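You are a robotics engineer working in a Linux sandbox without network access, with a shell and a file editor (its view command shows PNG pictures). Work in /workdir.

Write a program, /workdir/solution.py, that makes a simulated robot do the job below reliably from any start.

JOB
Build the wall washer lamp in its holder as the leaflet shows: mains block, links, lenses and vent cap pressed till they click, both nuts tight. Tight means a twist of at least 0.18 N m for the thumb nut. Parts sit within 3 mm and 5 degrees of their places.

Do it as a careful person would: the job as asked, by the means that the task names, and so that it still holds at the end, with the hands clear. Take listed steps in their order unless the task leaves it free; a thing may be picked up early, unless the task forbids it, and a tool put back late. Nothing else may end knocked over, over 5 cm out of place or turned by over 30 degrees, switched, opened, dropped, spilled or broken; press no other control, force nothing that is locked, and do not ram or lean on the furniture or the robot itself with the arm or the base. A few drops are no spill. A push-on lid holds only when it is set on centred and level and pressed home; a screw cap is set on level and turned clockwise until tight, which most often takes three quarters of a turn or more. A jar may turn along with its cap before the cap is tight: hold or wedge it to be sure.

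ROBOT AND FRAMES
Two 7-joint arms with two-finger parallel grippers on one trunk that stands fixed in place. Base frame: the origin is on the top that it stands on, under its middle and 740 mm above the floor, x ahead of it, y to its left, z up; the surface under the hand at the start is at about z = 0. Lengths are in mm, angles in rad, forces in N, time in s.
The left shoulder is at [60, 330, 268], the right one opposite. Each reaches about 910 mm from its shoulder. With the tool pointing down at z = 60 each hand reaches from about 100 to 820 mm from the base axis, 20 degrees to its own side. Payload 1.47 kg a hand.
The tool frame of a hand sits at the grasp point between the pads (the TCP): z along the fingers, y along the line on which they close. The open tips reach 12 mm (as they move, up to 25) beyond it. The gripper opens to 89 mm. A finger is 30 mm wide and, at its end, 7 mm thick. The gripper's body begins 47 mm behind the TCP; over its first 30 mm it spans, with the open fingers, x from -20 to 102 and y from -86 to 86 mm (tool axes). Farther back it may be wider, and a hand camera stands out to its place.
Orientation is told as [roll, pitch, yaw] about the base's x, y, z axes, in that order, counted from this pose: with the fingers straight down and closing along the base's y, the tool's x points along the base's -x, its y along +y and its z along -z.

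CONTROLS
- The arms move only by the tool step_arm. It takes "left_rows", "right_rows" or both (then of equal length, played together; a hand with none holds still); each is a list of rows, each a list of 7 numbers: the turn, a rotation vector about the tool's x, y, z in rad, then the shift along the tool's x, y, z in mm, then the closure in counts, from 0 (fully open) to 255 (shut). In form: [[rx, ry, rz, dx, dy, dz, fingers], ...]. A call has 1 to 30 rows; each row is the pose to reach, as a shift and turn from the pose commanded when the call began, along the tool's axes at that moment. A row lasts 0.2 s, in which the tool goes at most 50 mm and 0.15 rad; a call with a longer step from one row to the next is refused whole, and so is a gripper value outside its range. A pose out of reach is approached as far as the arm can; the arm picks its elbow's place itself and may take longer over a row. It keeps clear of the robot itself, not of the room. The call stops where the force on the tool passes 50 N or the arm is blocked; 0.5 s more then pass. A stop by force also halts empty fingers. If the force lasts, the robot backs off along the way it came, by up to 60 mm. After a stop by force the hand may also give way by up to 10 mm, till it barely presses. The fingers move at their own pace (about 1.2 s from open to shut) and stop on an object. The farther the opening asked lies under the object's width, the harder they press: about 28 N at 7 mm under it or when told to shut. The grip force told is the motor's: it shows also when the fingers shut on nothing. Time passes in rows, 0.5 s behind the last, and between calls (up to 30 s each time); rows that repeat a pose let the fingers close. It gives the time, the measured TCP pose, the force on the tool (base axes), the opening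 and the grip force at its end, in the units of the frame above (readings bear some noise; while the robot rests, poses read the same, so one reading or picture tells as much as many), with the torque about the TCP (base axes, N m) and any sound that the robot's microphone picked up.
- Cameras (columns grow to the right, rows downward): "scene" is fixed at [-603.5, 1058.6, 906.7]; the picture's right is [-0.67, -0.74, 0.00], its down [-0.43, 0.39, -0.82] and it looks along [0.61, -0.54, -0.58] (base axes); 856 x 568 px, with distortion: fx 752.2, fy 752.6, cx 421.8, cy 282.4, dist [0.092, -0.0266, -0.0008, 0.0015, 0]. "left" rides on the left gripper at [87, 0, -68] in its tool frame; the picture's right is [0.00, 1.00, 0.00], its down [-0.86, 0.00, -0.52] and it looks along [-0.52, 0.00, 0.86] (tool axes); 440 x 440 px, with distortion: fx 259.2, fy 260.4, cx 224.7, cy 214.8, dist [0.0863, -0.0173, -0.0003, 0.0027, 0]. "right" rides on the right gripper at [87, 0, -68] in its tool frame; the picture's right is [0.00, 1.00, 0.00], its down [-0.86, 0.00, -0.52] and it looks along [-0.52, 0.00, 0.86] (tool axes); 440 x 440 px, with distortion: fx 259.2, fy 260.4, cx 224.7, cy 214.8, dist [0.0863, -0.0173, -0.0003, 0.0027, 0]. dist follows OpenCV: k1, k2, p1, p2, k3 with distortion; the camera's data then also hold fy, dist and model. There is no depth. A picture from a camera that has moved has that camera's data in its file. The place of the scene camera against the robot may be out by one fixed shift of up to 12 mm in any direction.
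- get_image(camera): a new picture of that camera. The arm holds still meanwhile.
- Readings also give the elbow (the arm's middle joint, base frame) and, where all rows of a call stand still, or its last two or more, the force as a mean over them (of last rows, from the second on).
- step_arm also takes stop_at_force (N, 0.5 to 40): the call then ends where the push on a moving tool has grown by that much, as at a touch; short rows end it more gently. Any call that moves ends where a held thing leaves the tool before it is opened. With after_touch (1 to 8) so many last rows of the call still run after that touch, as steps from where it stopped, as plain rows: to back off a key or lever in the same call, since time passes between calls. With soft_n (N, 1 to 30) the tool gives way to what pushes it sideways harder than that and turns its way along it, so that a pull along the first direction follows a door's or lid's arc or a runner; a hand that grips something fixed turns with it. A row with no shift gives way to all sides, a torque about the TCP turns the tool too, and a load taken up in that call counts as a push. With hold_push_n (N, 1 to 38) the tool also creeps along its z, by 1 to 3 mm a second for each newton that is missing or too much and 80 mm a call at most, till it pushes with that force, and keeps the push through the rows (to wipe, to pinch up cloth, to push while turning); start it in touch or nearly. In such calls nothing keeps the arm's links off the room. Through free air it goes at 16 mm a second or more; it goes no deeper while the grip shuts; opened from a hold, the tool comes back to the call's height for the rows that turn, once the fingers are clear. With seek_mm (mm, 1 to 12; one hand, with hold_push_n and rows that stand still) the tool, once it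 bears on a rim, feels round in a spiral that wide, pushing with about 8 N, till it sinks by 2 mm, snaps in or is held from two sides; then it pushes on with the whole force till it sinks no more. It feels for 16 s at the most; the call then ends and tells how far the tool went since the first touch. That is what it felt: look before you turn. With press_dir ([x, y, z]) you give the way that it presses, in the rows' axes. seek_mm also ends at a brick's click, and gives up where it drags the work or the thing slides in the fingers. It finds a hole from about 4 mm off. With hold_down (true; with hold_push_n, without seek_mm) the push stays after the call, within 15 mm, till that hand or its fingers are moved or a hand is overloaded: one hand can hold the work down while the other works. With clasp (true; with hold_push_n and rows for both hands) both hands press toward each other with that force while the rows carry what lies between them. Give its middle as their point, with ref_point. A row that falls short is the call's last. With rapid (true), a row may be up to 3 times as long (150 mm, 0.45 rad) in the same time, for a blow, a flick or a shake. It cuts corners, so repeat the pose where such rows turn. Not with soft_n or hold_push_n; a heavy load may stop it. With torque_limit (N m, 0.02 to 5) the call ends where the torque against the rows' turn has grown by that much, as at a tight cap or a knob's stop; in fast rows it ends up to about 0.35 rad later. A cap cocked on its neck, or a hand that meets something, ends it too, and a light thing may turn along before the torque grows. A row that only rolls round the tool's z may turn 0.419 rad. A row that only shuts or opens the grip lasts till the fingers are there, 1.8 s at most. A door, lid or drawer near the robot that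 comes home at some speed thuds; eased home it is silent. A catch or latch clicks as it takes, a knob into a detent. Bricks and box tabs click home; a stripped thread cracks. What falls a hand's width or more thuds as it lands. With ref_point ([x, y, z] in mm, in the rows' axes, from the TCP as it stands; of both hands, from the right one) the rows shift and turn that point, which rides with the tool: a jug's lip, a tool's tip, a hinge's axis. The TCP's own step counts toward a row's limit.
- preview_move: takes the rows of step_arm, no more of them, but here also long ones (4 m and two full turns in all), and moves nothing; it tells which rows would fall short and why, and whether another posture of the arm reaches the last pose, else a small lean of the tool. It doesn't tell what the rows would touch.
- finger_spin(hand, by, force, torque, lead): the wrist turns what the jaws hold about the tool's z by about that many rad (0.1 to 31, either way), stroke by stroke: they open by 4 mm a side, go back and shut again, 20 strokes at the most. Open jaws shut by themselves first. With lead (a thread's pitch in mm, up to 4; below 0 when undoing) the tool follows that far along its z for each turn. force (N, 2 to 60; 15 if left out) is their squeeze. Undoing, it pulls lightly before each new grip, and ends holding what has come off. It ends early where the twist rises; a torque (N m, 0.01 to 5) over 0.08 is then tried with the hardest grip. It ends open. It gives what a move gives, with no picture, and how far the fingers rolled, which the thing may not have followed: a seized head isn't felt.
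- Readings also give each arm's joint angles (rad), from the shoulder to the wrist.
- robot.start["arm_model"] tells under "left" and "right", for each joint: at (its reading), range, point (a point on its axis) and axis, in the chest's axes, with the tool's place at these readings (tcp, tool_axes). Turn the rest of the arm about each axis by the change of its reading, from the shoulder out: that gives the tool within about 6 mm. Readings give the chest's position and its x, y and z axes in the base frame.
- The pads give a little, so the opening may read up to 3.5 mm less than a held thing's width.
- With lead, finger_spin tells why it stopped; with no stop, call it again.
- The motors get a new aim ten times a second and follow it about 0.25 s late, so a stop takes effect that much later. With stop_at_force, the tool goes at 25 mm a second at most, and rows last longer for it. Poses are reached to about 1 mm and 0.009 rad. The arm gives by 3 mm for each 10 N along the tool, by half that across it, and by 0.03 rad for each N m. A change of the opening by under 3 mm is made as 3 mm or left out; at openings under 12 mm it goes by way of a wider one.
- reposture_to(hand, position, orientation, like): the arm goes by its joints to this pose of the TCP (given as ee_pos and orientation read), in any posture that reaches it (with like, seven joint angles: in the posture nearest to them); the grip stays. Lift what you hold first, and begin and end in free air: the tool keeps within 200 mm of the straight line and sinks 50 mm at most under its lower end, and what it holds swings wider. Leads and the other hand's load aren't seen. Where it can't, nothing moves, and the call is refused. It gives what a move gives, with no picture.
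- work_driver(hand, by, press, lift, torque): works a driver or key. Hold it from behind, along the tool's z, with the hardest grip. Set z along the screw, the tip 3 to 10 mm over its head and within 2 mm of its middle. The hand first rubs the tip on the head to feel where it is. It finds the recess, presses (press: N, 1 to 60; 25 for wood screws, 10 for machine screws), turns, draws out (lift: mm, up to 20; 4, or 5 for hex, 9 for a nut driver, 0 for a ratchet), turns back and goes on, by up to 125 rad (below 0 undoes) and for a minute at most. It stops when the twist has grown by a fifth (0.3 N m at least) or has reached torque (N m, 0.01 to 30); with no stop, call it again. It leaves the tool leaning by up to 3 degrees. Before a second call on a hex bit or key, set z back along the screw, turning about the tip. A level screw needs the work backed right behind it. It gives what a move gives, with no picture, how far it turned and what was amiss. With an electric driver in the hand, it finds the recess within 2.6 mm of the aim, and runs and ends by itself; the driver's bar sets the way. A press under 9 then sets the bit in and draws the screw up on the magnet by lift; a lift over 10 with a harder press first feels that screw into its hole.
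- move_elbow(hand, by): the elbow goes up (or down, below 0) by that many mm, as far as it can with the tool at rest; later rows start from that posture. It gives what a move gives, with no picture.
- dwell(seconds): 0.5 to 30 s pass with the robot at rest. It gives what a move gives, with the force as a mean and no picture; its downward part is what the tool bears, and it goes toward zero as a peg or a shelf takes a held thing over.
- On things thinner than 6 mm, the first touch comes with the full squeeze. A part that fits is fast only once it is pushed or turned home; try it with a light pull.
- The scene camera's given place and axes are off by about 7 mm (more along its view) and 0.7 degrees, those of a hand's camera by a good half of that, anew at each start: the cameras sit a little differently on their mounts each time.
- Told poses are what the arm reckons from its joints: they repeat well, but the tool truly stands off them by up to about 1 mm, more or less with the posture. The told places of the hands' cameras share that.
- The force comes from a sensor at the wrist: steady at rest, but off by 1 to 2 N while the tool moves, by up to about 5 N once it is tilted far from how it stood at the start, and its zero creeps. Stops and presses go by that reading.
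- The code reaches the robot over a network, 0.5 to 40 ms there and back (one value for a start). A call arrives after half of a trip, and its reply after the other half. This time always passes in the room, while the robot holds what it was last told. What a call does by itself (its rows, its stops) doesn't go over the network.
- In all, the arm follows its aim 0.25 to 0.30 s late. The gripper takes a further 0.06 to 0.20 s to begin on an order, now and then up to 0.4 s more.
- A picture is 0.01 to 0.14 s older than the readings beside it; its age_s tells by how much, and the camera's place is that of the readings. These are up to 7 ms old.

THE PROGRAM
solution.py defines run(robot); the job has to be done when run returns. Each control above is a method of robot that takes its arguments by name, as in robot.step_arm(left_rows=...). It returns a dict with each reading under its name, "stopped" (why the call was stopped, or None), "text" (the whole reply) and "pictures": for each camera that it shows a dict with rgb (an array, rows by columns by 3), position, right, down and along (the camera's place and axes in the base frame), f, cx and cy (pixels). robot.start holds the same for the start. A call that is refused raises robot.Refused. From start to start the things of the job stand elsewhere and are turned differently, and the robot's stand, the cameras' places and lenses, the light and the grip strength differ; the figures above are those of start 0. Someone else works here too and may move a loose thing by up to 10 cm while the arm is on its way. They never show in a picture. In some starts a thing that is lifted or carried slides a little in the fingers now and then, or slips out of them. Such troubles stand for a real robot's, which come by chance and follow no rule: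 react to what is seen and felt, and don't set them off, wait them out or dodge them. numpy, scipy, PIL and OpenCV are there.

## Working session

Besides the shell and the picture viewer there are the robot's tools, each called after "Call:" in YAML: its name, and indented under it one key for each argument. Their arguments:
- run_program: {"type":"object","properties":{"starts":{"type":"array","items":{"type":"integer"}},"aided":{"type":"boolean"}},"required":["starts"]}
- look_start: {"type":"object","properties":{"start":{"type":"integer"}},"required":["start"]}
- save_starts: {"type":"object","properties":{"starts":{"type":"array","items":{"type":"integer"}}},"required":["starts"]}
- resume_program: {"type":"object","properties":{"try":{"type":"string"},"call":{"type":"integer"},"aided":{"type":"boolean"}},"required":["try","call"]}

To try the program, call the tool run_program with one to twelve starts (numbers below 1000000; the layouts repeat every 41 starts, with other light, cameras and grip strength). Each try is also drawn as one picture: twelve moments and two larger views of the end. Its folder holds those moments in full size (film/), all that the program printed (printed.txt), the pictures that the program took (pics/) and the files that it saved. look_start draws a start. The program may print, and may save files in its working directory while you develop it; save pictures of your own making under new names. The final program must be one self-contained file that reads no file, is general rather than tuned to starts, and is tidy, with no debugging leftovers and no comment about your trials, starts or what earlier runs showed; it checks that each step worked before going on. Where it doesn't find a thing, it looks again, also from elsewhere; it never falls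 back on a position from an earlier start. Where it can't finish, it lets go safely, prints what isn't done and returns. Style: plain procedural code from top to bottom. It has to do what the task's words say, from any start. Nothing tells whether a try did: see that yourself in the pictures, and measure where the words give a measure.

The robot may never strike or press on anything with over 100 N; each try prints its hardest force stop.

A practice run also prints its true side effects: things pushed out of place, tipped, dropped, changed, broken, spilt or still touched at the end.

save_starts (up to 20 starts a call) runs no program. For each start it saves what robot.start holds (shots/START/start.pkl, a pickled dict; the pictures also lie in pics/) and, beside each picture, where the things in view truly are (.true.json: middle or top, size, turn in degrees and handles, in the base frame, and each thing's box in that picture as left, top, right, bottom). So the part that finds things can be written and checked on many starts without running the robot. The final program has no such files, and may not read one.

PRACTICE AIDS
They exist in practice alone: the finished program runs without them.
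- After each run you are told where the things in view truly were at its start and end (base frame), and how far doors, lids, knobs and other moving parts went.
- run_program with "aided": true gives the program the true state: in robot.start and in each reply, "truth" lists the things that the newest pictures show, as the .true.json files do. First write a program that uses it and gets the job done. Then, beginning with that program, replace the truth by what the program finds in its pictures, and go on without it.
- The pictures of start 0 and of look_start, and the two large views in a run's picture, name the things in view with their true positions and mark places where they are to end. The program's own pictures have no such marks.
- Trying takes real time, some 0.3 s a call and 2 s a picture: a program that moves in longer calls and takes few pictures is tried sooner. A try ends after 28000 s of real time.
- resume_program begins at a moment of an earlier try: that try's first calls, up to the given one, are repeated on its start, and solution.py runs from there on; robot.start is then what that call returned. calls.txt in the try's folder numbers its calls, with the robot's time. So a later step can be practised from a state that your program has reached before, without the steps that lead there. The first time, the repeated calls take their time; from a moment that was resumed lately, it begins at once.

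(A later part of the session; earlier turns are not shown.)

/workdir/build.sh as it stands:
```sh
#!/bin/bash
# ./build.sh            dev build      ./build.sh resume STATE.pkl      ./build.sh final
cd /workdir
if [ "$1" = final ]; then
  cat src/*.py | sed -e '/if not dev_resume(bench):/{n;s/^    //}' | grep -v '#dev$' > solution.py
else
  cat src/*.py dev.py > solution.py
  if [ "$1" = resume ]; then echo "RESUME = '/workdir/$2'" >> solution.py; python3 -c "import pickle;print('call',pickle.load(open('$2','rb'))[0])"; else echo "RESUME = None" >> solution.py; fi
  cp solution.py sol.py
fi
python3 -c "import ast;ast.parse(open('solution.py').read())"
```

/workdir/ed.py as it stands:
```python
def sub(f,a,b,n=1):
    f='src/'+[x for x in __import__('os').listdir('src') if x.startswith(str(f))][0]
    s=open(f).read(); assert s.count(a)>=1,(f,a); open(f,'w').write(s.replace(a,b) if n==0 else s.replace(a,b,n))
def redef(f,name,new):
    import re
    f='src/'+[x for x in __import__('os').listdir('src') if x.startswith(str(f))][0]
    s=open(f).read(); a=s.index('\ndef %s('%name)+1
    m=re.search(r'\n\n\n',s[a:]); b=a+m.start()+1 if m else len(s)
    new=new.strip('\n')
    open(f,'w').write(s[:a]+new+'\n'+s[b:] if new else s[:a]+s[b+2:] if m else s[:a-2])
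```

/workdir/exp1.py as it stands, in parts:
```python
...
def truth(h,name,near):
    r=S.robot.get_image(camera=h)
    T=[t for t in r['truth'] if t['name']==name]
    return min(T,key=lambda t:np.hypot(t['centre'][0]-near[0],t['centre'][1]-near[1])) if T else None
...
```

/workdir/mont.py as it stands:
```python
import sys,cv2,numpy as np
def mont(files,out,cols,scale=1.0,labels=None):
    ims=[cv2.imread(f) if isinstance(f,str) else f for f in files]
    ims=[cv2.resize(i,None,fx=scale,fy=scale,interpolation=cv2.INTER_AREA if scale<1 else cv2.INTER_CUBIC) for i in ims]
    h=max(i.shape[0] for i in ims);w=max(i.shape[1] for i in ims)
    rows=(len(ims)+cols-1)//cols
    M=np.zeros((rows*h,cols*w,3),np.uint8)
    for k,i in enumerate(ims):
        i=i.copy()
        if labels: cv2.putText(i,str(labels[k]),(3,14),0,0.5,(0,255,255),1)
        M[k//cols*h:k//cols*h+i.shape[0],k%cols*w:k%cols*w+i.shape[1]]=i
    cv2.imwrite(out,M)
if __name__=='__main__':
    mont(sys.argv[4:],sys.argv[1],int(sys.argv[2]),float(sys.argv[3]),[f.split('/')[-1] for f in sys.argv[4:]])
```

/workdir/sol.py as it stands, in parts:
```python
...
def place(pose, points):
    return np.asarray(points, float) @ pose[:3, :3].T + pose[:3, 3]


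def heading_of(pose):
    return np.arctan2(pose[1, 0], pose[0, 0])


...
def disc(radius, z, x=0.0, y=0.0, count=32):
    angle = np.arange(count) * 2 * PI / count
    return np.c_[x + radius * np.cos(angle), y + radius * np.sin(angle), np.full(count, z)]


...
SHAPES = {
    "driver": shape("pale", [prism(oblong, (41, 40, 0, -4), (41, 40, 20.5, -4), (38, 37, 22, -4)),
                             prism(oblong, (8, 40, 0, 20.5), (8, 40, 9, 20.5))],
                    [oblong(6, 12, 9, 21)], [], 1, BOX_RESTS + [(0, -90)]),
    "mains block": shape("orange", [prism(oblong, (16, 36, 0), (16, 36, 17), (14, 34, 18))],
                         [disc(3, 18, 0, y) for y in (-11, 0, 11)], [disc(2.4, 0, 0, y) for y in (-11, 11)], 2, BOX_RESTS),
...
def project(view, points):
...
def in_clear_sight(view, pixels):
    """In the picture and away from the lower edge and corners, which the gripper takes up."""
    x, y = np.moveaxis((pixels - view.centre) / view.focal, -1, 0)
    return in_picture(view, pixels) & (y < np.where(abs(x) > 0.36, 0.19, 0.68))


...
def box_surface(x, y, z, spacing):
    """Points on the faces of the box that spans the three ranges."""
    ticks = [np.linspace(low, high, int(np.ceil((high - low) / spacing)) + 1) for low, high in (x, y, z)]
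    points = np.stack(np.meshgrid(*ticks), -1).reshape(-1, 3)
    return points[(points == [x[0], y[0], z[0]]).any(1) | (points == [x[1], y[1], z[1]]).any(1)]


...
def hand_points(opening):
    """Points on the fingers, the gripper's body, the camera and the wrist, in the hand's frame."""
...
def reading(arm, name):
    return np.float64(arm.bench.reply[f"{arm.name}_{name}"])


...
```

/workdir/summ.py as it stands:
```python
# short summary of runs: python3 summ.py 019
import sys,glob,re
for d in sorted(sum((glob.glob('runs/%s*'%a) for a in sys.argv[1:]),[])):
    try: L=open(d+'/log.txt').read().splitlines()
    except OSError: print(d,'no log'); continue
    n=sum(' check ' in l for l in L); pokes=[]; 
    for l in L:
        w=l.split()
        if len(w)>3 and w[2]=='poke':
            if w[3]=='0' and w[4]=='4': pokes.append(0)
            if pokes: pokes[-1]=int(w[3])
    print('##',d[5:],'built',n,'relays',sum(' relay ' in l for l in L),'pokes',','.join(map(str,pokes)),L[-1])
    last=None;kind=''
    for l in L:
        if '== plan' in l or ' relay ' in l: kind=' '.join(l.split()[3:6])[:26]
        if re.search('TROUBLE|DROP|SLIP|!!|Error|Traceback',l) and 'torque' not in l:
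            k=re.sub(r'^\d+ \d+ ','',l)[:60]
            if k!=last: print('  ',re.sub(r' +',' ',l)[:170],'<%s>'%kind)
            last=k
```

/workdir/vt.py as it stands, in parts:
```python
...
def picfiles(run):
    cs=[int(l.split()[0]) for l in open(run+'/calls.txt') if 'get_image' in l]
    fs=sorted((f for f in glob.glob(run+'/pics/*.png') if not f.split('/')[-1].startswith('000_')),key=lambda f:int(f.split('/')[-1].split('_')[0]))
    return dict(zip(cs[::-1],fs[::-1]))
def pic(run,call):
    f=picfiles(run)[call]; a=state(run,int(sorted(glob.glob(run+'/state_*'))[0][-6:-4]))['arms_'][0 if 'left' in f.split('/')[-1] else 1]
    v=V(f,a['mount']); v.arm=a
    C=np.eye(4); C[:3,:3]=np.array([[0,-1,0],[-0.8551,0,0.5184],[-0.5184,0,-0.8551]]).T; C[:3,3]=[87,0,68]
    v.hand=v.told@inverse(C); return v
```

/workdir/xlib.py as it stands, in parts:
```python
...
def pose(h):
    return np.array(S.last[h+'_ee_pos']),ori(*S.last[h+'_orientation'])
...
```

Call:
run_program:
  starts: [2,4,6,9,10,11,1,13,15,18,24,27]
  aided: true

```text
start 2: the program ran to its end; ended at 1667 s after 1076 calls; force stops 0; side effects: none; picture: runs/025_start2/film.png
truly, at the start (base frame, mm): led driver middle [483.0, 588.0, 11.0], turned 11.0 degrees; led module middle [157.0, 497.0, 7.0], turned -39.0 degrees; reflector middle [267.0, -17.0, 10.0], turned -121.0 degrees; led module middle [183.0, 679.0, 7.0], turned 99.0 degrees; reflector middle [90.0, 94.0, 10.0], turned -93.0 degrees; led module middle [239.0, 535.0, 7.0], turned 88.0 degrees; reflector middle [502.0, -85.0, 10.0], turned 170.0 degrees; lamp cover middle [448.0, 278.0, 26.0], turned -83.0 degrees; mains block middle [492.0, 724.0, 9.0], turned -111.0 degrees; bridge link middle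 [317.0, 521.0, 7.0], turned -117.0 degrees; collimator lens middle [121.0, 7.0, 8.0], turned 35.0 degrees; bridge link middle [292.0, 639.0, 7.0], turned -24.0 degrees; collimator lens middle [184.0, -156.0, 8.0], turned -150.0 degrees; bridge link middle [70.0, 557.0, 7.0], turned -133.0 degrees; collimator lens middle [413.0, 28.0, 8.0], turned 142.0 degrees; thumb nut middle [483.0, 48.0, 9.0], turned 143.0 degrees
truly, at the end (base frame, mm): lamp cover middle [284.0, 303.0, 49.0], turned -90.0 degrees; collimator lens middle [285.0, 194.0, 57.0], turned -9.0 degrees; collimator lens middle [285.0, 318.0, 57.0], turned -172.0 degrees; collimator lens middle [285.0, 256.0, 57.0], turned 98.0 degrees; thumb nut middle [284.0, 152.0, 75.0], turned -25.0 degrees; thumb nut middle [284.0, 448.0, 75.0], turned -128.0 degrees; vent cap middle [284.0, 389.0, 74.0], turned 69.0 degrees
The lamp is built.

start 4: the program ran to its end; ended at 720 s after 481 calls; force stops 0; side effects: none; picture: runs/025_start4/film.png
truly, at the start (base frame, mm): led driver middle [131.0, 147.0, 11.0], turned 19.0 degrees; led module middle [287.0, 527.0, 7.0], turned -106.0 degrees; reflector middle [77.0, -201.0, 10.0], turned 16.0 degrees; led module middle [357.0, 562.0, 7.0], turned 97.0 degrees; reflector middle [181.0, -66.0, 10.0], turned 26.0 degrees; led module middle [408.0, 362.0, 7.0], turned -170.0 degrees; reflector middle [293.0, -171.0, 10.0], turned 66.0 degrees; lamp cover middle [428.0, 133.0, 26.0], turned -77.0 degrees; mains block middle [549.0, 386.0, 9.0], turned 3.0 degrees; bridge link middle [192.0, 334.0, 7.0], turned -146.0 degrees; collimator lens middle [113.0, -29.0, 8.0], turned -104.0 degrees; bridge link middle [113.0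, 264.0, 7.0], turned 128.0 degrees; collimator lens middle [617.0, -159.0, 8.0], turned -74.0 degrees; bridge link middle [375.0, 454.0, 7.0], turned 90.0 degrees; collimator lens middle [270.0, -257.0, 8.0], turned -83.0 degrees; thumb nut middle [119.0, 79.0, 9.0], turned 133.0 degrees
truly, at the end (base frame, mm): led driver middle [286.0, 180.0, 35.0], turned -90.0 degrees; led module middle [286.0, 120.0, 31.0], turned 90.0 degrees; reflector middle [77.0, -201.0, 10.0], turned 16.0 degrees; led module middle [286.0, 57.0, 31.0], turned -89.0 degrees; reflector middle [181.0, -66.0, 10.0], turned 26.0 degrees; led module middle [286.0, -4.0, 31.0], turned 90.0 degrees; reflector middle [293.0, -171.0, 10.0], turned 66.0 degrees; lamp cover middle [476.0, 112.0, 26.0], turned -80.0 degrees; mains block middle [286.0, 224.0, 33.0], turned -90.0 degrees; bridge link middle [286.0, 88.0, 40.0], turned 90.0 degrees; collimator lens middle [113.0, -29.0, 8.0], turned -104.0 degrees; bridge link middle [113.0, 264.0, 7.0], turned 128.0 degrees; collimator lens middle [617.0, -159.0, 8.0], turned -74.0 degrees; bridge link middle [286.0, 150.0, 40.0], turned -89.0 degrees; collimator lens middle [270.0, -257.0, 8.0], turned -83.0 degrees; thumb nut middle [119.0, 79.0, 9.0], turned 133.0 degrees
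Stopped: the link is out of reach. Not built in: link, reflector, reflector, reflector, lens, lens, lens, cover, nut, nut, vent cap.

start 6: the program ran to its end; ended at 2466 s after 2178 calls; force stops 0; side effects: none; picture: runs/025_start6/film.png
truly, at the start (base frame, mm): led driver middle [142.0, 233.0, 11.0], turned -69.0 degrees; reflector middle [135.0, -109.0, 10.0], turned 155.0 degrees; led module middle [350.0, 478.0, 7.0], turned -109.0 degrees; reflector middle [84.0, -188.0, 10.0], turned -36.0 degrees; led module middle [139.0, 94.0, 7.0], turned 113.0 degrees; reflector middle [548.0, -139.0, 10.0], turned -106.0 degrees; lamp cover middle [405.0, 92.0, 26.0], turned -83.0 degrees; mains block middle [553.0, 518.0, 9.0], turned -161.0 degrees; bridge link middle [394.0, 358.0, 7.0], turned -138.0 degrees; collimator lens middle [405.0, -252.0, 8.0], turned 102.0 degrees; bridge link middle [327.0, 365.0, 7.0], turned -95.0 degrees; collimator lens middle [207.0, -146.0, 8.0], turned 151.0 degrees; bridge link middle [338.0, 319.0, 7.0], turned 16.0 degrees; collimator lens middle [231.0, -325.0, 8.0], turned 26.0 degrees; thumb nut middle [351.0, -158.0, 9.0], turned -22.0 degrees; thumb nut middle [417.0, -168.0, 9.0], turned -111.0 degrees
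truly, at the end (base frame, mm): led driver middle [280.0, 407.0, 11.0], turned -64.0 degrees; led module middle [223.0, 550.0, 7.0], turned -136.0 degrees; reflector middle [135.0, -109.0, 10.0], turned 155.0 degrees; led module middle [350.0, 478.0, 7.0], turned -109.0 degrees; reflector middle [84.0, -188.0, 10.0], turned -36.0 degrees; led module middle [139.0, 94.0, 7.0], turned 113.0 degrees; reflector middle [548.0, -139.0, 10.0], turned -106.0 degrees; lamp cover middle [405.0, 92.0, 26.0], turned -83.0 degrees; mains block middle [286.0, 209.0, 35.0], turned 90.0 degrees; bridge link middle [394.0, 358.0, 7.0], turned -138.0 degrees; collimator lens middle [405.0, -252.0, 8.0], turned 102.0 degrees; bridge link middle [327.0, 365.0, 7.0], turned -95.0 degrees; collimator lens middle [207.0, -146.0, 8.0], turned 151.0 degrees; bridge link middle [338.0, 319.0, 7.0], turned 16.0 degrees; collimator lens middle [231.0, -325.0, 8.0], turned 26.0 degrees; thumb nut middle [351.0, -158.0, 9.0], turned -22.0 degrees
Stopped: the red module does not go into its seat. Not built in: red module, green module, blue module, link, link, link, reflector, reflector, reflector, lens, lens, lens, cover, nut, nut, vent cap.

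start 9: the program ran to its end; ended at 1335 s after 757 calls; force stops 0; side effects: none; picture: runs/025_start9/film.png
truly, at the start (base frame, mm): led driver middle [557.0, 384.0, 11.0], turned -59.0 degrees; led module middle [448.0, 562.0, 7.0], turned -28.0 degrees; reflector middle [183.0, -59.0, 10.0], turned -88.0 degrees; led module middle [439.0, 429.0, 7.0], turned -62.0 degrees; reflector middle [341.0, -299.0, 10.0], turned 122.0 degrees; led module middle [134.0, 94.0, 7.0], turned 25.0 degrees; reflector middle [117.0, -153.0, 10.0], turned -43.0 degrees; lamp cover middle [406.0, 125.0, 26.0], turned -75.0 degrees; mains block middle [345.0, 586.0, 9.0], turned 157.0 degrees; bridge link middle [131.0, 207.0, 7.0], turned -62.0 degrees; collimator lens middle [116.0, -33.0, 8.0], turned -15.0 degrees; bridge link middle [56.0, 207.0, 7.0], turned 22.0 degrees; collimator lens middle [268.0, -164.0, 8.0], turned -89.0 degrees; collimator lens middle [432.0, -144.0, 8.0], turned 78.0 degrees; thumb nut middle [462.0, -239.0, 9.0], turned 107.0 degrees; thumb nut middle [478.0, -308.0, 9.0], turned 58.0 degrees
truly, at the end (base frame, mm): lamp cover middle [286.0, 105.0, 49.0], turned -90.0 degrees; collimator lens middle [286.0, 57.0, 57.0], turned -38.0 degrees; collimator lens middle [286.0, -5.0, 57.0], turned -112.0 degrees; collimator lens middle [286.0, 120.0, 57.0], turned 33.0 degrees; thumb nut middle [285.0, 249.0, 75.0], turned 152.0 degrees; thumb nut middle [285.0, -47.0, 75.0], turned 83.0 degrees; vent cap middle [286.0, 191.0, 74.0], turned 33.0 degrees
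The lamp is built.

start 10: the program ran to its end; ended at 1658 s after 1139 calls; force stops 0; side effects: none; picture: runs/025_start10/film.png
truly, at the start (base frame, mm): led driver middle [154.0, 731.0, 11.0], turned -31.0 degrees; led module middle [322.0, 696.0, 7.0], turned -52.0 degrees; reflector middle [467.0, -81.0, 10.0], turned -155.0 degrees; led module middle [201.0, 523.0, 7.0], turned -100.0 degrees; reflector middle [259.0, -31.0, 10.0], turned 68.0 degrees; led module middle [369.0, 574.0, 7.0], turned 136.0 degrees; reflector middle [118.0, 207.0, 10.0], turned 89.0 degrees; lamp cover middle [384.0, 232.0, 26.0], turned 85.0 degrees; mains block middle [445.0, 500.0, 9.0], turned -145.0 degrees; collimator lens middle [75.0, -223.0, 8.0], turned -135.0 degrees; bridge link middle [307.0, 357.0, 7.0], turned 2.0 degrees; collimator lens middle [71.0, -95.0, 8.0], turned 132.0 degrees; bridge link middle [322.0, 470.0, 7.0], turned 136.0 degrees; collimator lens middle [2.0, 101.0, 8.0], turned 48.0 degrees; thumb nut middle [340.0, -24.0, 9.0], turned 105.0 degrees; thumb nut middle [203.0, -121.0, 9.0], turned -39.0 degrees
truly, at the end (base frame, mm): led driver middle [234.0, 330.0, 35.0], turned -90.0 degrees; led module middle [235.0, 269.0, 31.0], turned 90.0 degrees; reflector middle [236.0, 207.0, 43.0], turned 161.0 degrees; led module middle [235.0, 207.0, 31.0], turned 90.0 degrees; reflector middle [236.0, 268.0, 43.0], turned 47.0 degrees; led module middle [235.0, 145.0, 31.0], turned 90.0 degrees; reflector middle [236.0, 145.0, 43.0], turned 111.0 degrees; lamp cover middle [384.0, 232.0, 26.0], turned 85.0 degrees; bridge link middle [235.0, 176.0, 40.0], turned -90.0 degrees; collimator lens middle [236.0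, 207.0, 57.0], turned 158.0 degrees; bridge link middle [235.0, 238.0, 40.0], turned -90.0 degrees; collimator lens middle [236.0, 268.0, 57.0], turned 109.0 degrees; bridge link middle [235.0, 300.0, 40.0], turned 90.0 degrees; collimator lens middle [2.0, 101.0, 8.0], turned 48.0 degrees; thumb nut middle [340.0, -24.0, 9.0], turned 105.0 degrees; thumb nut middle [203.0, -121.0, 9.0], turned -39.0 degrees
Stopped: the lens is out of reach. Not built in: lens, cover, nut, nut, vent cap.

start 11: the program ran to its end; ended at 1413 s after 773 calls; force stops 0; side effects: none; picture: runs/025_start11/film.png
truly, at the start (base frame, mm): led driver middle [220.0, 220.0, 11.0], turned 159.0 degrees; led module middle [490.0, 104.0, 7.0], turned -50.0 degrees; reflector middle [552.0, -564.0, 10.0], turned -80.0 degrees; led module middle [406.0, 164.0, 7.0], turned 65.0 degrees; reflector middle [345.0, -549.0, 10.0], turned 41.0 degrees; led module middle [81.0, -151.0, 7.0], turned -73.0 degrees; reflector middle [454.0, -504.0, 10.0], turned -94.0 degrees; lamp cover middle [397.0, -104.0, 26.0], turned -91.0 degrees; mains block middle [134.0, 40.0, 9.0], turned -13.0 degrees; bridge link middle [195.0, 140.0, 7.0], turned 165.0 degrees; collimator lens middle [164.0, -169.0, 8.0], turned -114.0 degrees; bridge link middle [451.0, 298.0, 7.0], turned -174.0 degrees; collimator lens middle [403.0, -435.0, 8.0], turned 116.0 degrees; bridge link middle [276.0, 305.0, 7.0], turned 67.0 degrees; collimator lens middle [169.0, -252.0, 8.0], turned -177.0 degrees; thumb nut middle [174.0, -637.0, 9.0], turned -135.0 degrees
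truly, at the end (base frame, mm): lamp cover middle [284.0, -196.0, 49.0], turned -90.0 degrees; collimator lens middle [285.0, -305.0, 57.0], turned -137.0 degrees; collimator lens middle [285.0, -181.0, 57.0], turned -132.0 degrees; collimator lens middle [286.0, -242.0, 57.0], turned -154.0 degrees; thumb nut middle [285.0, -348.0, 75.0], turned -16.0 degrees; thumb nut middle [285.0, -52.0, 75.0], turned 2.0 degrees; vent cap middle [284.0, -110.0, 74.0], turned -176.0 degrees
The lamp is built.

start 1: the program ran to its end; ended at 786 s after 524 calls; force stops 0; side effects: none; picture: runs/025_start1/film.png
truly, at the start (base frame, mm): led driver middle [193.0, 447.0, 11.0], turned -18.0 degrees; led module middle [208.0, 238.0, 7.0], turned 48.0 degrees; reflector middle [281.0, -231.0, 10.0], turned 153.0 degrees; led module middle [118.0, 121.0, 7.0], turned -35.0 degrees; reflector middle [505.0, -351.0, 10.0], turned 13.0 degrees; led module middle [385.0, 274.0, 7.0], turned -155.0 degrees; reflector middle [145.0, -41.0, 10.0], turned 7.0 degrees; lamp cover middle [434.0, 46.0, 26.0], turned 94.0 degrees; mains block middle [259.0, 537.0, 9.0], turned -65.0 degrees; bridge link middle [296.0, 259.0, 7.0], turned 73.0 degrees; collimator lens middle [435.0, -262.0, 8.0], turned -104.0 degrees; bridge link middle [350.0, 179.0, 7.0], turned -20.0 degrees; collimator lens middle [427.0, -330.0, 8.0], turned -74.0 degrees; bridge link middle [475.0, 398.0, 7.0], turned 158.0 degrees; collimator lens middle [217.0, -520.0, 8.0], turned -148.0 degrees; thumb nut middle [308.0, -374.0, 9.0], turned 68.0 degrees
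truly, at the end (base frame, mm): led driver middle [285.0, 80.0, 35.0], turned -90.0 degrees; led module middle [286.0, 18.0, 31.0], turned -90.0 degrees; reflector middle [281.0, -231.0, 10.0], turned 153.0 degrees; led module middle [285.0, -44.0, 31.0], turned -90.0 degrees; reflector middle [505.0, -351.0, 10.0], turned 13.0 degrees; led module middle [285.0, -106.0, 31.0], turned 90.0 degrees; reflector middle [145.0, -41.0, 10.0], turned 7.0 degrees; lamp cover middle [434.0, 46.0, 26.0], turned 94.0 degrees; mains block middle [285.0, 124.0, 33.0], turned 90.0 degrees; bridge link middle [253.0, 346.0, 7.0], turned 52.0 degrees; collimator lens middle [435.0, -262.0, 8.0], turned -104.0 degrees; bridge link middle [350.0, 179.0, 7.0], turned -20.0 degrees; collimator lens middle [427.0, -330.0, 8.0], turned -74.0 degrees; bridge link middle [475.0, 398.0, 7.0], turned 158.0 degrees; collimator lens middle [217.0, -520.0, 8.0], turned -148.0 degrees; thumb nut middle [308.0, -374.0, 9.0], turned 68.0 degrees
Stopped: no blue module is to be seen. Not built in: blue module, link, link, link, reflector, reflector, reflector, lens, lens, lens, cover, nut, nut, vent cap.

start 13: the program ran to its end; ended at 499 s after 333 calls; force stops 0; side effects: none; picture: runs/025_start13/film.png
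truly, at the start (base frame, mm): led driver middle [297.0, 381.0, 11.0], turned 10.0 degrees; led module middle [224.0, 180.0, 7.0], turned 95.0 degrees; led module middle [203.0, 266.0, 7.0], turned -87.0 degrees; reflector middle [239.0, -330.0, 10.0], turned -44.0 degrees; led module middle [92.0, 182.0, 7.0], turned 76.0 degrees; reflector middle [93.0, -223.0, 10.0], turned -97.0 degrees; lamp cover middle [366.0, 19.0, 26.0], turned -83.0 degrees; mains block middle [280.0, 277.0, 9.0], turned 34.0 degrees; bridge link middle [156.0, -30.0, 7.0], turned -71.0 degrees; collimator lens middle [298.0, -401.0, 8.0], turned -91.0 degrees; bridge link middle [368.0, 292.0, 7.0], turned 157.0 degrees; collimator lens middle [116.0, -126.0, 8.0], turned -121.0 degrees; bridge link middle [206.0, 331.0, 7.0], turned -1.0 degrees; collimator lens middle [237.0, -541.0, 8.0], turned 46.0 degrees; thumb nut middle [347.0, -545.0, 9.0], turned -174.0 degrees; thumb nut middle [391.0, -245.0, 9.0], turned -98.0 degrees
truly, at the end (base frame, mm): led driver middle [236.0, 31.0, 35.0], turned -91.0 degrees; led module middle [213.0, 169.0, 7.0], turned -85.0 degrees; reflector middle [73.0, -470.0, 10.0], turned -108.0 degrees; led module middle [203.0, 266.0, 7.0], turned -87.0 degrees; reflector middle [239.0, -330.0, 10.0], turned -44.0 degrees; led module middle [92.0, 182.0, 7.0], turned 76.0 degrees; reflector middle [93.0, -223.0, 10.0], turned -97.0 degrees; lamp cover middle [366.0, 19.0, 26.0], turned -83.0 degrees; mains block middle [235.0, 75.0, 33.0], turned 90.0 degrees; bridge link middle [156.0, -30.0, 7.0], turned -71.0 degrees; collimator lens middle [298.0, -401.0, 8.0], turned -91.0 degrees; bridge link middle [368.0, 292.0, 7.0], turned 157.0 degrees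; collimator lens middle [116.0, -126.0, 8.0], turned -121.0 degrees; bridge link middle [206.0, 331.0, 7.0], turned -1.0 degrees; collimator lens middle [237.0, -541.0, 8.0], turned 46.0 degrees; thumb nut middle [347.0, -545.0, 9.0], turned -174.0 degrees
Stopped: the red module is out of reach. Not built in: red module, green module, blue module, link, link, link, reflector, reflector, reflector, lens, lens, lens, cover, nut, nut, vent cap.

start 15: the program ran to its end; ended at 656 s after 419 calls; force stops 0; side effects: none; picture: runs/025_start15/film.png
truly, at the start (base frame, mm): led driver middle [219.0, 258.0, 11.0], turned -100.0 degrees; led module middle [104.0, 43.0, 7.0], turned -154.0 degrees; reflector middle [301.0, -497.0, 10.0], turned 37.0 degrees; led module middle [385.0, 267.0, 7.0], turned -98.0 degrees; reflector middle [72.0, -194.0, 10.0], turned -64.0 degrees; led module middle [39.0, 235.0, 7.0], turned 85.0 degrees; reflector middle [196.0, -293.0, 10.0], turned -149.0 degrees; lamp cover middle [383.0, -85.0, 26.0], turned -95.0 degrees; mains block middle [387.0, 331.0, 9.0], turned -150.0 degrees; bridge link middle [307.0, 449.0, 7.0], turned -22.0 degrees; collimator lens middle [397.0, -487.0, 8.0], turned 1.0 degrees; bridge link middle [279.0, 195.0, 7.0], turned 63.0 degrees; bridge link middle [177.0, 329.0, 7.0], turned 69.0 degrees; collimator lens middle [375.0, -326.0, 8.0], turned -61.0 degrees; thumb nut middle [9.0, -200.0, 9.0], turned -176.0 degrees; thumb nut middle [201.0, -387.0, 9.0], turned 30.0 degrees
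truly, at the end (base frame, mm): led driver middle [236.0, 30.0, 35.0], turned -90.0 degrees; led module middle [236.0, -31.0, 31.0], turned 90.0 degrees; reflector middle [301.0, -497.0, 10.0], turned 37.0 degrees; led module middle [236.0, -94.0, 31.0], turned -90.0 degrees; reflector middle [72.0, -194.0, 10.0], turned -64.0 degrees; led module middle [39.0, 235.0, 7.0], turned 85.0 degrees; reflector middle [196.0, -293.0, 10.0], turned -149.0 degrees; lamp cover middle [383.0, -85.0, 26.0], turned -95.0 degrees; mains block middle [235.0, 74.0, 33.0], turned 90.0 degrees; bridge link middle [307.0, 449.0, 7.0], turned -22.0 degrees; collimator lens middle [397.0, -487.0, 8.0], turned 1.0 degrees; bridge link middle [279.0, 195.0, 7.0], turned 63.0 degrees; collimator lens middle [275.0, -344.0, 8.0], turned 106.0 degrees; bridge link middle [177.0, 329.0, 7.0], turned 69.0 degrees; collimator lens middle [375.0, -326.0, 8.0], turned -61.0 degrees; thumb nut middle [9.0, -200.0, 9.0], turned -176.0 degrees
Stopped: the blue module is out of reach. Not built in: blue module, link, link, link, reflector, reflector, reflector, lens, lens, lens, cover, nut, nut, vent cap.

start 18: the program ran to its end; ended at 1561 s after 848 calls; force stops 0; side effects: none; picture: runs/025_start18/film.png
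truly, at the start (base frame, mm): led driver middle [560.0, 527.0, 11.0], turned 175.0 degrees; led module middle [164.0, 411.0, 7.0], turned 116.0 degrees; reflector middle [91.0, -60.0, 10.0], turned 146.0 degrees; led module middle [197.0, 537.0, 7.0], turned -73.0 degrees; reflector middle [204.0, -380.0, 10.0], turned -129.0 degrees; led module middle [156.0, 206.0, 7.0], turned 48.0 degrees; reflector middle [418.0, -167.0, 10.0], turned 165.0 degrees; lamp cover middle [431.0, 38.0, 26.0], turned -86.0 degrees; mains block middle [408.0, 364.0, 9.0], turned -108.0 degrees; bridge link middle [424.0, 477.0, 7.0], turned -138.0 degrees; collimator lens middle [350.0, -390.0, 8.0], turned 171.0 degrees; bridge link middle [278.0, 401.0, 7.0], turned -166.0 degrees; collimator lens middle [313.0, -260.0, 8.0], turned -51.0 degrees; bridge link middle [488.0, 383.0, 7.0], turned -114.0 degrees; collimator lens middle [209.0, -217.0, 8.0], turned -4.0 degrees; thumb nut middle [285.0, -125.0, 9.0], turned -177.0 degrees
truly, at the end (base frame, mm): lamp cover middle [285.0, 105.0, 49.0], turned -90.0 degrees; collimator lens middle [284.0, 120.0, 57.0], turned -76.0 degrees; collimator lens middle [286.0, 57.0, 57.0], turned -74.0 degrees; collimator lens middle [286.0, -5.0, 57.0], turned -26.0 degrees; thumb nut middle [285.0, 249.0, 75.0], turned 137.0 degrees; thumb nut middle [285.0, -47.0, 75.0], turned -40.0 degrees; vent cap middle [285.0, 191.0, 74.0], turned -43.0 degrees
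The lamp is built.

start 24: the program ran to its end; ended at 1587 s after 922 calls; force stops 0; side effects: none; picture: runs/025_start24/film.png
truly, at the start (base frame, mm): led driver middle [262.0, 346.0, 11.0], turned -56.0 degrees; led module middle [162.0, 359.0, 7.0], turned 116.0 degrees; reflector middle [467.0, -329.0, 10.0], turned 114.0 degrees; led module middle [135.0, 211.0, 7.0], turned -135.0 degrees; reflector middle [72.0, -227.0, 10.0], turned 43.0 degrees; led module middle [100.0, -125.0, 7.0], turned -27.0 degrees; reflector middle [233.0, -329.0, 10.0], turned -90.0 degrees; lamp cover middle [371.0, -77.0, 26.0], turned -106.0 degrees; mains block middle [372.0, 253.0, 9.0], turned -99.0 degrees; bridge link middle [249.0, 200.0, 7.0], turned 59.0 degrees; collimator lens middle [388.0, -447.0, 8.0], turned 172.0 degrees; bridge link middle [204.0, 175.0, 7.0], turned 9.0 degrees; collimator lens middle [307.0, -460.0, 8.0], turned -83.0 degrees; collimator lens middle [228.0, -397.0, 8.0], turned -68.0 degrees; thumb nut middle [185.0, -459.0, 9.0], turned 101.0 degrees; thumb nut middle [317.0, -291.0, 9.0], turned -59.0 degrees
truly, at the end (base frame, mm): led driver middle [234.0, 31.0, 35.0], turned -90.0 degrees; led module middle [234.0, -30.0, 31.0], turned -90.0 degrees; led module middle [234.0, -92.0, 31.0], turned -90.0 degrees; lamp cover middle [234.0, -45.0, 49.0], turned -90.0 degrees; mains block middle [235.0, 75.0, 33.0], turned -90.0 degrees; bridge link middle [235.0, -123.0, 40.0], turned 90.0 degrees; collimator lens middle [234.0, -30.0, 57.0], turned -75.0 degrees; bridge link middle [235.0, -61.0, 40.0], turned -90.0 degrees; collimator lens middle [234.0, -93.0, 57.0], turned 30.0 degrees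; bridge link middle [235.0, 1.0, 40.0], turned 90.0 degrees; collimator lens middle [233.0, -154.0, 57.0], turned 45.0 degrees; thumb nut middle [234.0, -197.0, 75.0], turned -147.0 degrees; thumb nut middle [235.0, 99.0, 75.0], turned -171.0 degrees; vent cap middle [235.0, 41.0, 74.0], turned -178.0 degrees
The lamp is built.

start 27: the program ran to its end; ended at 1192 s after 794 calls; force stops 0; side effects: none; picture: runs/025_start27/film.png
truly, at the start (base frame, mm): led driver middle [221.0, 602.0, 11.0], turned 110.0 degrees; led module middle [447.0, 315.0, 7.0], turned -172.0 degrees; reflector middle [17.0, -231.0, 10.0], turned -2.0 degrees; led module middle [514.0, 487.0, 7.0], turned 176.0 degrees; reflector middle [401.0, -288.0, 10.0], turned 30.0 degrees; led module middle [146.0, 151.0, 7.0], turned -7.0 degrees; reflector middle [279.0, -143.0, 10.0], turned 5.0 degrees; lamp cover middle [352.0, 261.0, 26.0], turned -82.0 degrees; mains block middle [137.0, 248.0, 9.0], turned -86.0 degrees; bridge link middle [85.0, 200.0, 7.0], turned -174.0 degrees; collimator lens middle [99.0, 35.0, 8.0], turned -86.0 degrees; bridge link middle [449.0, 589.0, 7.0], turned -110.0 degrees; collimator lens middle [522.0, -274.0, 8.0], turned -10.0 degrees; bridge link middle [169.0, 465.0, 7.0], turned 77.0 degrees; collimator lens middle [150.0, -43.0, 8.0], turned 112.0 degrees; thumb nut middle [365.0, 28.0, 9.0], turned -33.0 degrees
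truly, at the end (base frame, mm): led driver middle [235.0, 230.0, 35.0], turned -90.0 degrees; led module middle [235.0, 168.0, 31.0], turned -90.0 degrees; reflector middle [12.0, -232.0, 10.0], turned 0.0 degrees; led module middle [235.0, 107.0, 31.0], turned 90.0 degrees; reflector middle [235.0, 168.0, 43.0], turned 120.0 degrees; led module middle [235.0, 45.0, 31.0], turned 90.0 degrees; reflector middle [234.0, 107.0, 43.0], turned 50.0 degrees; lamp cover middle [352.0, 261.0, 26.0], turned -82.0 degrees; mains block middle [235.0, 274.0, 33.0], turned -90.0 degrees; bridge link middle [235.0, 76.0, 40.0], turned 90.0 degrees; collimator lens middle [99.0, 35.0, 8.0], turned -86.0 degrees; bridge link middle [235.0, 200.0, 40.0], turned 90.0 degrees; collimator lens middle [522.0, -274.0, 8.0], turned -10.0 degrees; bridge link middle [235.0, 138.0, 40.0], turned -90.0 degrees; collimator lens middle [150.0, -43.0, 8.0], turned 112.0 degrees; thumb nut middle [365.0, 28.0, 9.0], turned -33.0 degrees
Stopped: the reflector does not come to lie within reach. Not built in: reflector, lens, lens, lens, cover, nut, nut, vent cap.
```

```bash
cd /workdir && python3 summ.py 025 | cut -c1-200 | awk '!(($0 ~ /out of reach/) && seen[$3 $4 $5 $6]++ > 2)' | head -120
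```

```text
## 025_start1 built 4 relays 2 pokes 0,0,0,0 524 786 end real 688
   111 169 !! step_arm () stopped in row 5 (left hand): the held thing left the tool; the commanded pose is now the measured one <plan driver left>
   111 169 DROP driver [268. 457.3 91.7] 30.70 stopped in row 5 (left hand): the held thing left the tool; the commanded pose is now the measured one <plan driver left>
   111 169 TROUBLE the driver left the fingers <plan driver left>
   279 398 !! step_arm () stopped in row 22 (left hand): the held thing left the tool; the commanded pose is now the measured one <plan blue module>
   279 398 DROP blue module [ 284.7 -105.4 85.7] 32.70 stopped in row 22 (left hand): the held thing left the tool; the commanded pose is now the measured one <plan blue module>
   279 398 TROUBLE the blue module left the fingers <plan blue module>
   519 778 TROUBLE FINAL no blue module is to be seen <plan blue module>
## 025_start10 built 13 relays 5 pokes 0,0,0,0,0,0,0,0,18,0,0,0,0 1139 1658 end real 1066
   658 861 TROUBLE the lens is out of reach <plan lens left>
   1137 1652 TROUBLE FINAL the lens is out of reach <plan lens right>
## 025_start11 built 18 relays 4 pokes 1,0,0,0,0,0,0,0,0,0,0,0,0,0,0,0,0,0 773 1413 end real 1000
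## 025_start13 built 2 relays 1 pokes 0,0 333 499 end real 499
   192 272 !! step_arm () stopped in row 5 (right hand): the held thing left the tool; the commanded pose is now the measured one <plan red module>
   192 272 DROP red module [250.7 79.4 130.8] 34.40 stopped in row 5 (right hand): the held thing left the tool; the commanded pose is now the measured one <plan red module>
   192 272 TROUBLE the red module left the fingers <plan red module>
   198 278 TROUBLE the red module is out of reach <plan red module>
   326 487 TROUBLE FINAL the red module is out of reach <plan red module>
## 025_start15 built 4 relays 2 pokes 0,0,0,0 419 656 end real 534
   254 372 TROUBLE the blue module is out of reach <plan green module>
   416 648 TROUBLE FINAL the blue module is out of reach <plan green module>
## 025_start18 built 18 relays 6 pokes 0,0,0,0,0,0,0,0,0,0,0,0,0,0,0,0,0,0 848 1561 end real 1112
   223 333 !! step_arm () stopped in row 5 (left hand): the held thing left the tool; the commanded pose is now the measured one <plan green module>
   223 333 DROP green module [196. 536.4 86.2] 33.30 stopped in row 5 (left hand): the held thing left the tool; the commanded pose is now the measured one <plan green module>
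   223 333 TROUBLE the green module left the fingers <plan green module>
## 025_start2 built 18 relays 2 pokes 0,0,0,0,6,0,0,0,0,0,0,0,23,0,23,0,0,0,0,0 1076 1667 end real 1208
   375 515 TROUBLE the link is not where it was <plan link left>
   671 860 TROUBLE the lens does not go into its seat <plan lens left>
   730 937 hover 0 (0 0 0) 0 | off [-0.7 -0.1 -4.5] turn 0 tilt 0 SLIP <plan lens left>
   846 1054 TROUBLE the lens does not go into its seat <plan lens left>
## 025_start24 built 18 relays 10 pokes 0,0,0,0,0,0,0,0,0,0,0,0,0,0,2,2,2,0 922 1586 end real 1102
   85 134 TROUBLE the driver has been moved <driver left [263.28>
   89 137 TROUBLE the driver is not where it was <driver left [262.34>
## 025_start27 built 10 relays 20 pokes 0,0,0,0,0,0,0,3,0,0 794 1192 end real 884
   791 1184 TROUBLE FINAL the reflector does not come to lie within reach <reflector right [>
## 025_start4 built 7 relays 4 pokes 0,1,0,0,0,0,0 481 720 end real 622
   106 165 looked driver [169.86 141.44] (([162.87 136.85] 0.00 0.41 | off [-3.3 0.5 0. ] turn -0 tilt 0 SLIP)) (0.41) <plan driver right>
   106 165 TROUBLE the driver lies otherwise than it seemed <plan driver right>
   406 572 TROUBLE the left hand has no free way <link left [111.97>
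   406 572 TROUBLE the link is out of reach <link left [111.97>
   478 710 TROUBLE FINAL the link is out of reach <link left [111.97>
## 025_start6 built 2 relays 2 pokes 0,0,23,23,23,23,23,23,23,23,23,23,23,23,23 2178 2466 end real 1409
   160 241 !! step_arm (heard: thud) None <red module left>
   326 419 TROUBLE the red module does not go into its seat <plan red module>
   1700 1937 TROUBLE the red module has been moved <plan red module>
   1711 1952 TROUBLE the red module is not where it was <plan red module>
   1852 2102 TROUBLE the red module does not go into its seat <plan red module>
   2169 2449 TROUBLE FINAL the red module does not go into its seat <plan red module>
## 025_start9 built 18 relays 4 pokes 0,0,0,0,0,0,0,0,0,0,0,0,0,0,0,0,0,0 757 1335 end real 971
```

```bash
cd /workdir && sed -n 1,48p runs/025_start6/log.txt | cut -c1-210 | grep -v checkpoint
```

```text
52 58 calibrated right 15 [-4.66  2.18  0.83] [ 1.1   0.44 -0.32] [285.63  57.11] -90.49 0.29 0.65
74 91 calibrated left 15 [-3.32  3.03  9.55] [-0.68  0.2  -0.11] [283.83  58.24] -89.61 0.21 0.47
74 91 loose ((lens (205.40 -144.00) 1.00) (reflector (84.40 -185.50) 0.77) (reflector (134.70 -108.00) 0.77) (reflector (547.20 -136.40) 0.89) (cover (403.40 89.90) 0.98) (link (391.80 358.90) 0.99) (red module
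74 91 relay driver left [142.65 234.84] 29.79 40.00
74 91 straighten left [-0.36 -0.59  1.12  2.29  0.57  1.2   1.38]
80 129 looked driver [142.65 234.84] (([140.67 234.36] 0.00 0.84 | off [1.8 0.7 0. ] turn -1 tilt 0)) (0.84)
84 134 pregrasp [-0.52  1.49] 0.92 56 31.54
87 139 gripped 39.90 23.80 [-0.08 -0.37  0.03] | off [1.7 0.3 0. ] turn -1 tilt 0
92 149 put [ 0.4   0.   -0.19] [ 0.   29.79] [ 0.83  0.38  0.44  2.21 -0.16  1.11  0.14]
94 152 == plan driver left [162.95   7.65] 56
97 155 gauge post 0.65 [-0.5  1.   0. ] 
100 157 looked driver [162.95   7.65] (([160.57  13.31] 0.00 0.81 | off [1.4 0.  0. ] turn -1 tilt 0)) (0.81)
104 161 pregrasp [-0.02 -0.09] 0.92 56 25.74
107 165 gripped 39.90 23.30 [ 0.19 -0.19 -0.16] | off [ 1.4 -0.2  0. ] turn 0 tilt 0
112 170 hover 0 (0 0 0) 0 | off [1.1 0.7 0.4] turn -0 tilt 0
114 176 poke 0 4 [-0.06  0.23  0.11] -0.09 
119 185 top driver [-3.95  0.43 -0.7 ]
121 186 check driver True | off [0.8 1.  0. ] turn -0 tilt 0
121 186 == plan mains block left [552.04 518.79] 66
124 187 gauge pins 0.73 [0.61 1.91 0.  ] 
129 194 looked mains block [552.04 518.79] (([552.07 518.68] 0.00 0.96 | off [ 0.7 -0.9  0. ] turn -0 tilt 0)) (0.96)
133 197 pregrasp [ 0.33 -0.35] 0.96 52 23.15
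136 201 gripped 36.00 23.60 [-0.16  0.05  0.25] | off [ 1.   0.1 -0. ] turn -0 tilt 0
141 211 hover 0 (0 0 0) 0 | off [ 0.4  0.9 -0.3] turn 0 tilt 0
147 220 poke 0 4 [0.08 0.18 1.6 ] -0.21 
148 222 press 12 [284.9 224.4  55.8] 
149 224 press 20 [285.  224.4  55.8] 
154 232 top mains block [0.74 0.68 0.8 ]
155 235 press 24 [285.6 223.7  67.4] 
156 238 press 32 [286.1 223.5  66. ] heard: snap
158 239 check mains block True | off [0.6 1.4 0. ] turn -0 tilt 0
158 239 relay red module left [205.49 379.11] 29.79 42.00
160 241 !! step_arm (heard: thud) None
161 241 looked red module [205.49 379.11] (([205.61 377.79] 0.00 0.84 | off [1.4 0.  0. ] turn -0 tilt 0)) (0.84)
165 246 pregrasp [ 0.3  -0.02] 0.98 58 23.31
173 255 gripped 42.00 22.70 [ 0.37  0.47 -0.53] | off [ 1.3 -0.5 -0. ] turn -1 tilt 0
178 265 put [ 0.   -0.6   0.75] [ 0.   29.79] [-0.58  0.07 -0.16  2.62  0.02  0.97 -0.01]
180 268 == plan red module left [233.97 488.41] 37
183 273 gauge dot 0.07 [ 0.16 -0.21  0.  ] 
183 273 straighten left [ 0.34 -0.45  0.27  2.94  0.2   0.64 -1.14]
190 281 looked red module [233.97 488.41] (([234.14 488.93] 0.00 0.87 | off [ 0.7 -0.5  0. ] turn -0 tilt 0)) (0.87)
195 285 pregrasp [ 0.14 -0.13] 0.94 58 22.48
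198 290 gripped 42.00 22.50 [ 0.3  -0.42 -0.54] | off [ 1.4 -0.3 -0. ] turn -0 tilt 0
204 299 hover 0 (0 0 0) 0 | off [ 0.1  0.8 -0.1] turn -0 tilt 0
207 303 poke 0 4 [ 0.05  0.09 23.6 ] -0.09 
```

View /workdir/runs/025_start6/film.png

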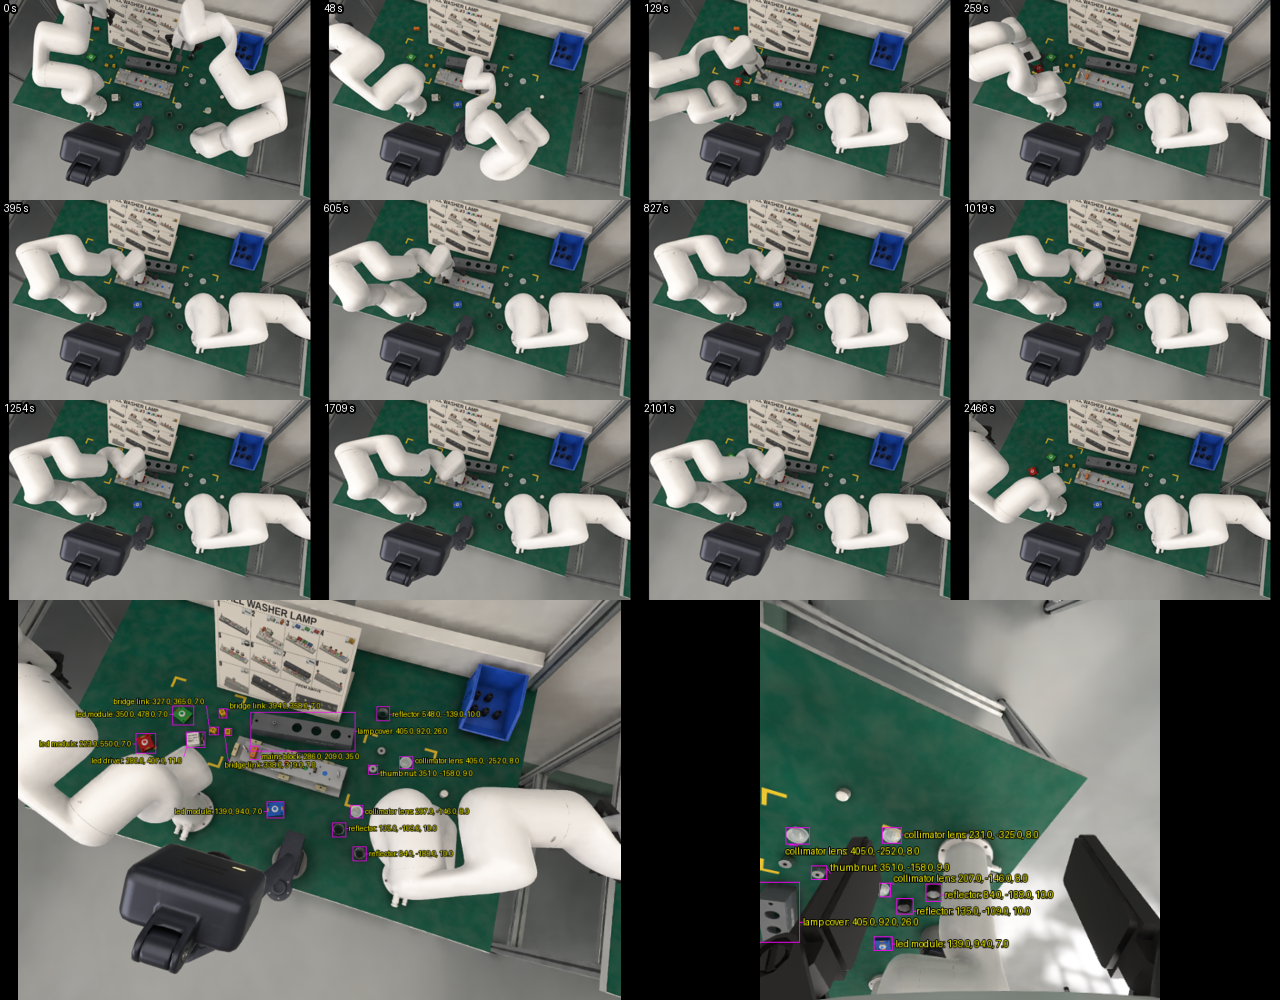

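```bash
cd /workdir && python3 -c "
from vt import *
r='runs/025_start6'; pf=picfiles(r)
ims=[cv2.imread(pf[c]) for c in (158,161,183)]
cv2.imwrite('v/a.png',np.hstack(ims))
for c in (158,161): print(pic(r,c).hand[:3,3], np.degrees(heading_of(pic(r,c).hand)))
for l in open(r+'/truth.txt'):
    c,ts=eval(l)
    if c in (158,161,183): print(c,[(t['name'],t['centre'],t['tilt']) for t in ts if any(k in t['name'] for k in ('driver','mains','finned'))])
"; sed -n 157,162p runs/025_start6/calls.txt
```

```text
[285.21 224.67  84.07] -89.75310606394473
[247.12 396.51  93.44] -55.973540645271875
158 [('led driver', [285.0, 181.0, 35.0], 0), ('mains block', [286.0, 224.0, 33.0], 0)]
161 [('led driver', [280.0, 407.0, 11.0], 0), ('mains block', [286.0, 209.0, 35.0], 2)]
183 [('led driver', [280.0, 407.0, 11.0], 0), ('mains block', [286.0, 209.0, 35.0], 2)]
157 238.8 s step_arm
158 238.8 s get_image
159 239.2 s preview_move
160 241.1 s step_arm
161 241.1 s get_image
162 242.3 s preview_move
```

View /workdir/v/a.png

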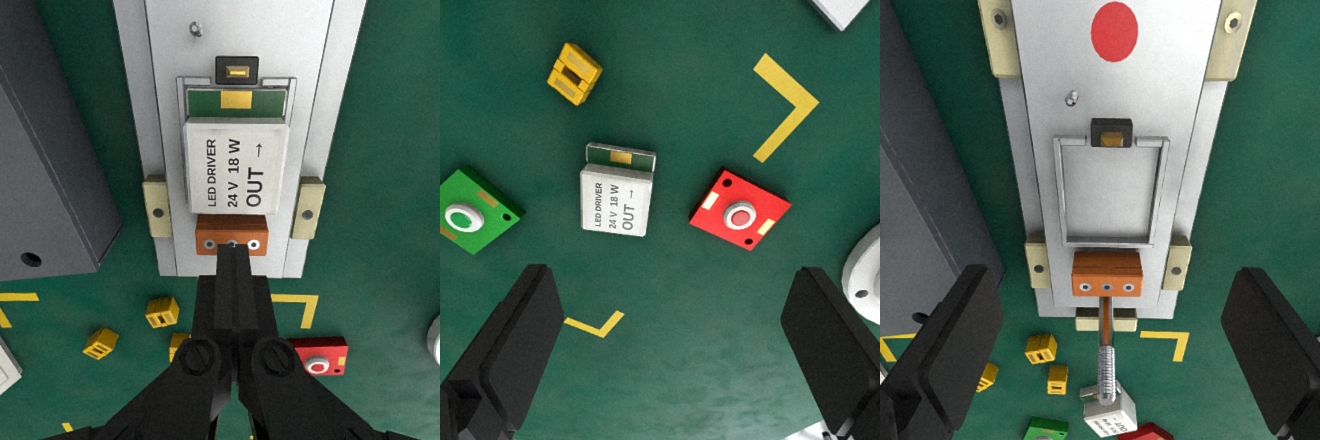

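```bash
cd /workdir && cat > /tmp/e3.py <<'EOF'
from ed import *
redef(4,'carried_points','''
def carried_points(arm):
    """Points on the hand and on what it holds, with the fingers anywhere on their way to the opening asked."""
    opening = reading(arm, "grip_width")
    if arm.held:
        hull = SHAPES[arm.held.kind].points
        return np.vstack([hand_points(round(opening)), place(arm.held.in_hand, box_surface(*zip(hull.min(0), hull.max(0)), 9))])
    openings = np.linspace(opening, arm.opening, int(np.ceil(abs(opening - arm.opening) / 30 - 0.1)) + 1)
    return np.vstack([hand_points(round(between)) for between in openings])
''')
EOF
python3 /tmp/e3.py && ./build.sh && python3 -c "
from vt import *
ims=[]
for r,tgt in (('runs/025_start10',[0,50,30]),('runs/025_start15',[20,150,30]),('runs/025_start27',[20,-150,30])):
    pf=picfiles(r); best=[]
    for c in pf:
        v=pic(r,c); px=project(v,np.array(tgt))
        if in_clear_sight(v,px): best.append((np.linalg.norm(v.pose[:3,3]-tgt)+np.linalg.norm(px-220),c))
    c=min(best)[1]; v=pic(r,c); print(r,c,v.pose[:3,3])
    im=cv2.resize(cv2.imread(pf[c]),None,fx=1.3,fy=1.3,interpolation=cv2.INTER_CUBIC)
    for z,col in ((0,(255,0,255)),(60,(0,255,255))):
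        for p in project(v,disc(55,z))*1.3: cv2.circle(im,tuple(p.astype(int)),1,col,-1)
    ims.append(im)
cv2.imwrite('v/a.png',np.hstack(ims))
"
```

```text
runs/025_start10 799 [ -1.71  98.21 133.96]
runs/025_start15 401 [160.68 129.74 397.38]
runs/025_start27 778 [ -19.02 -148.28  227.02]
```

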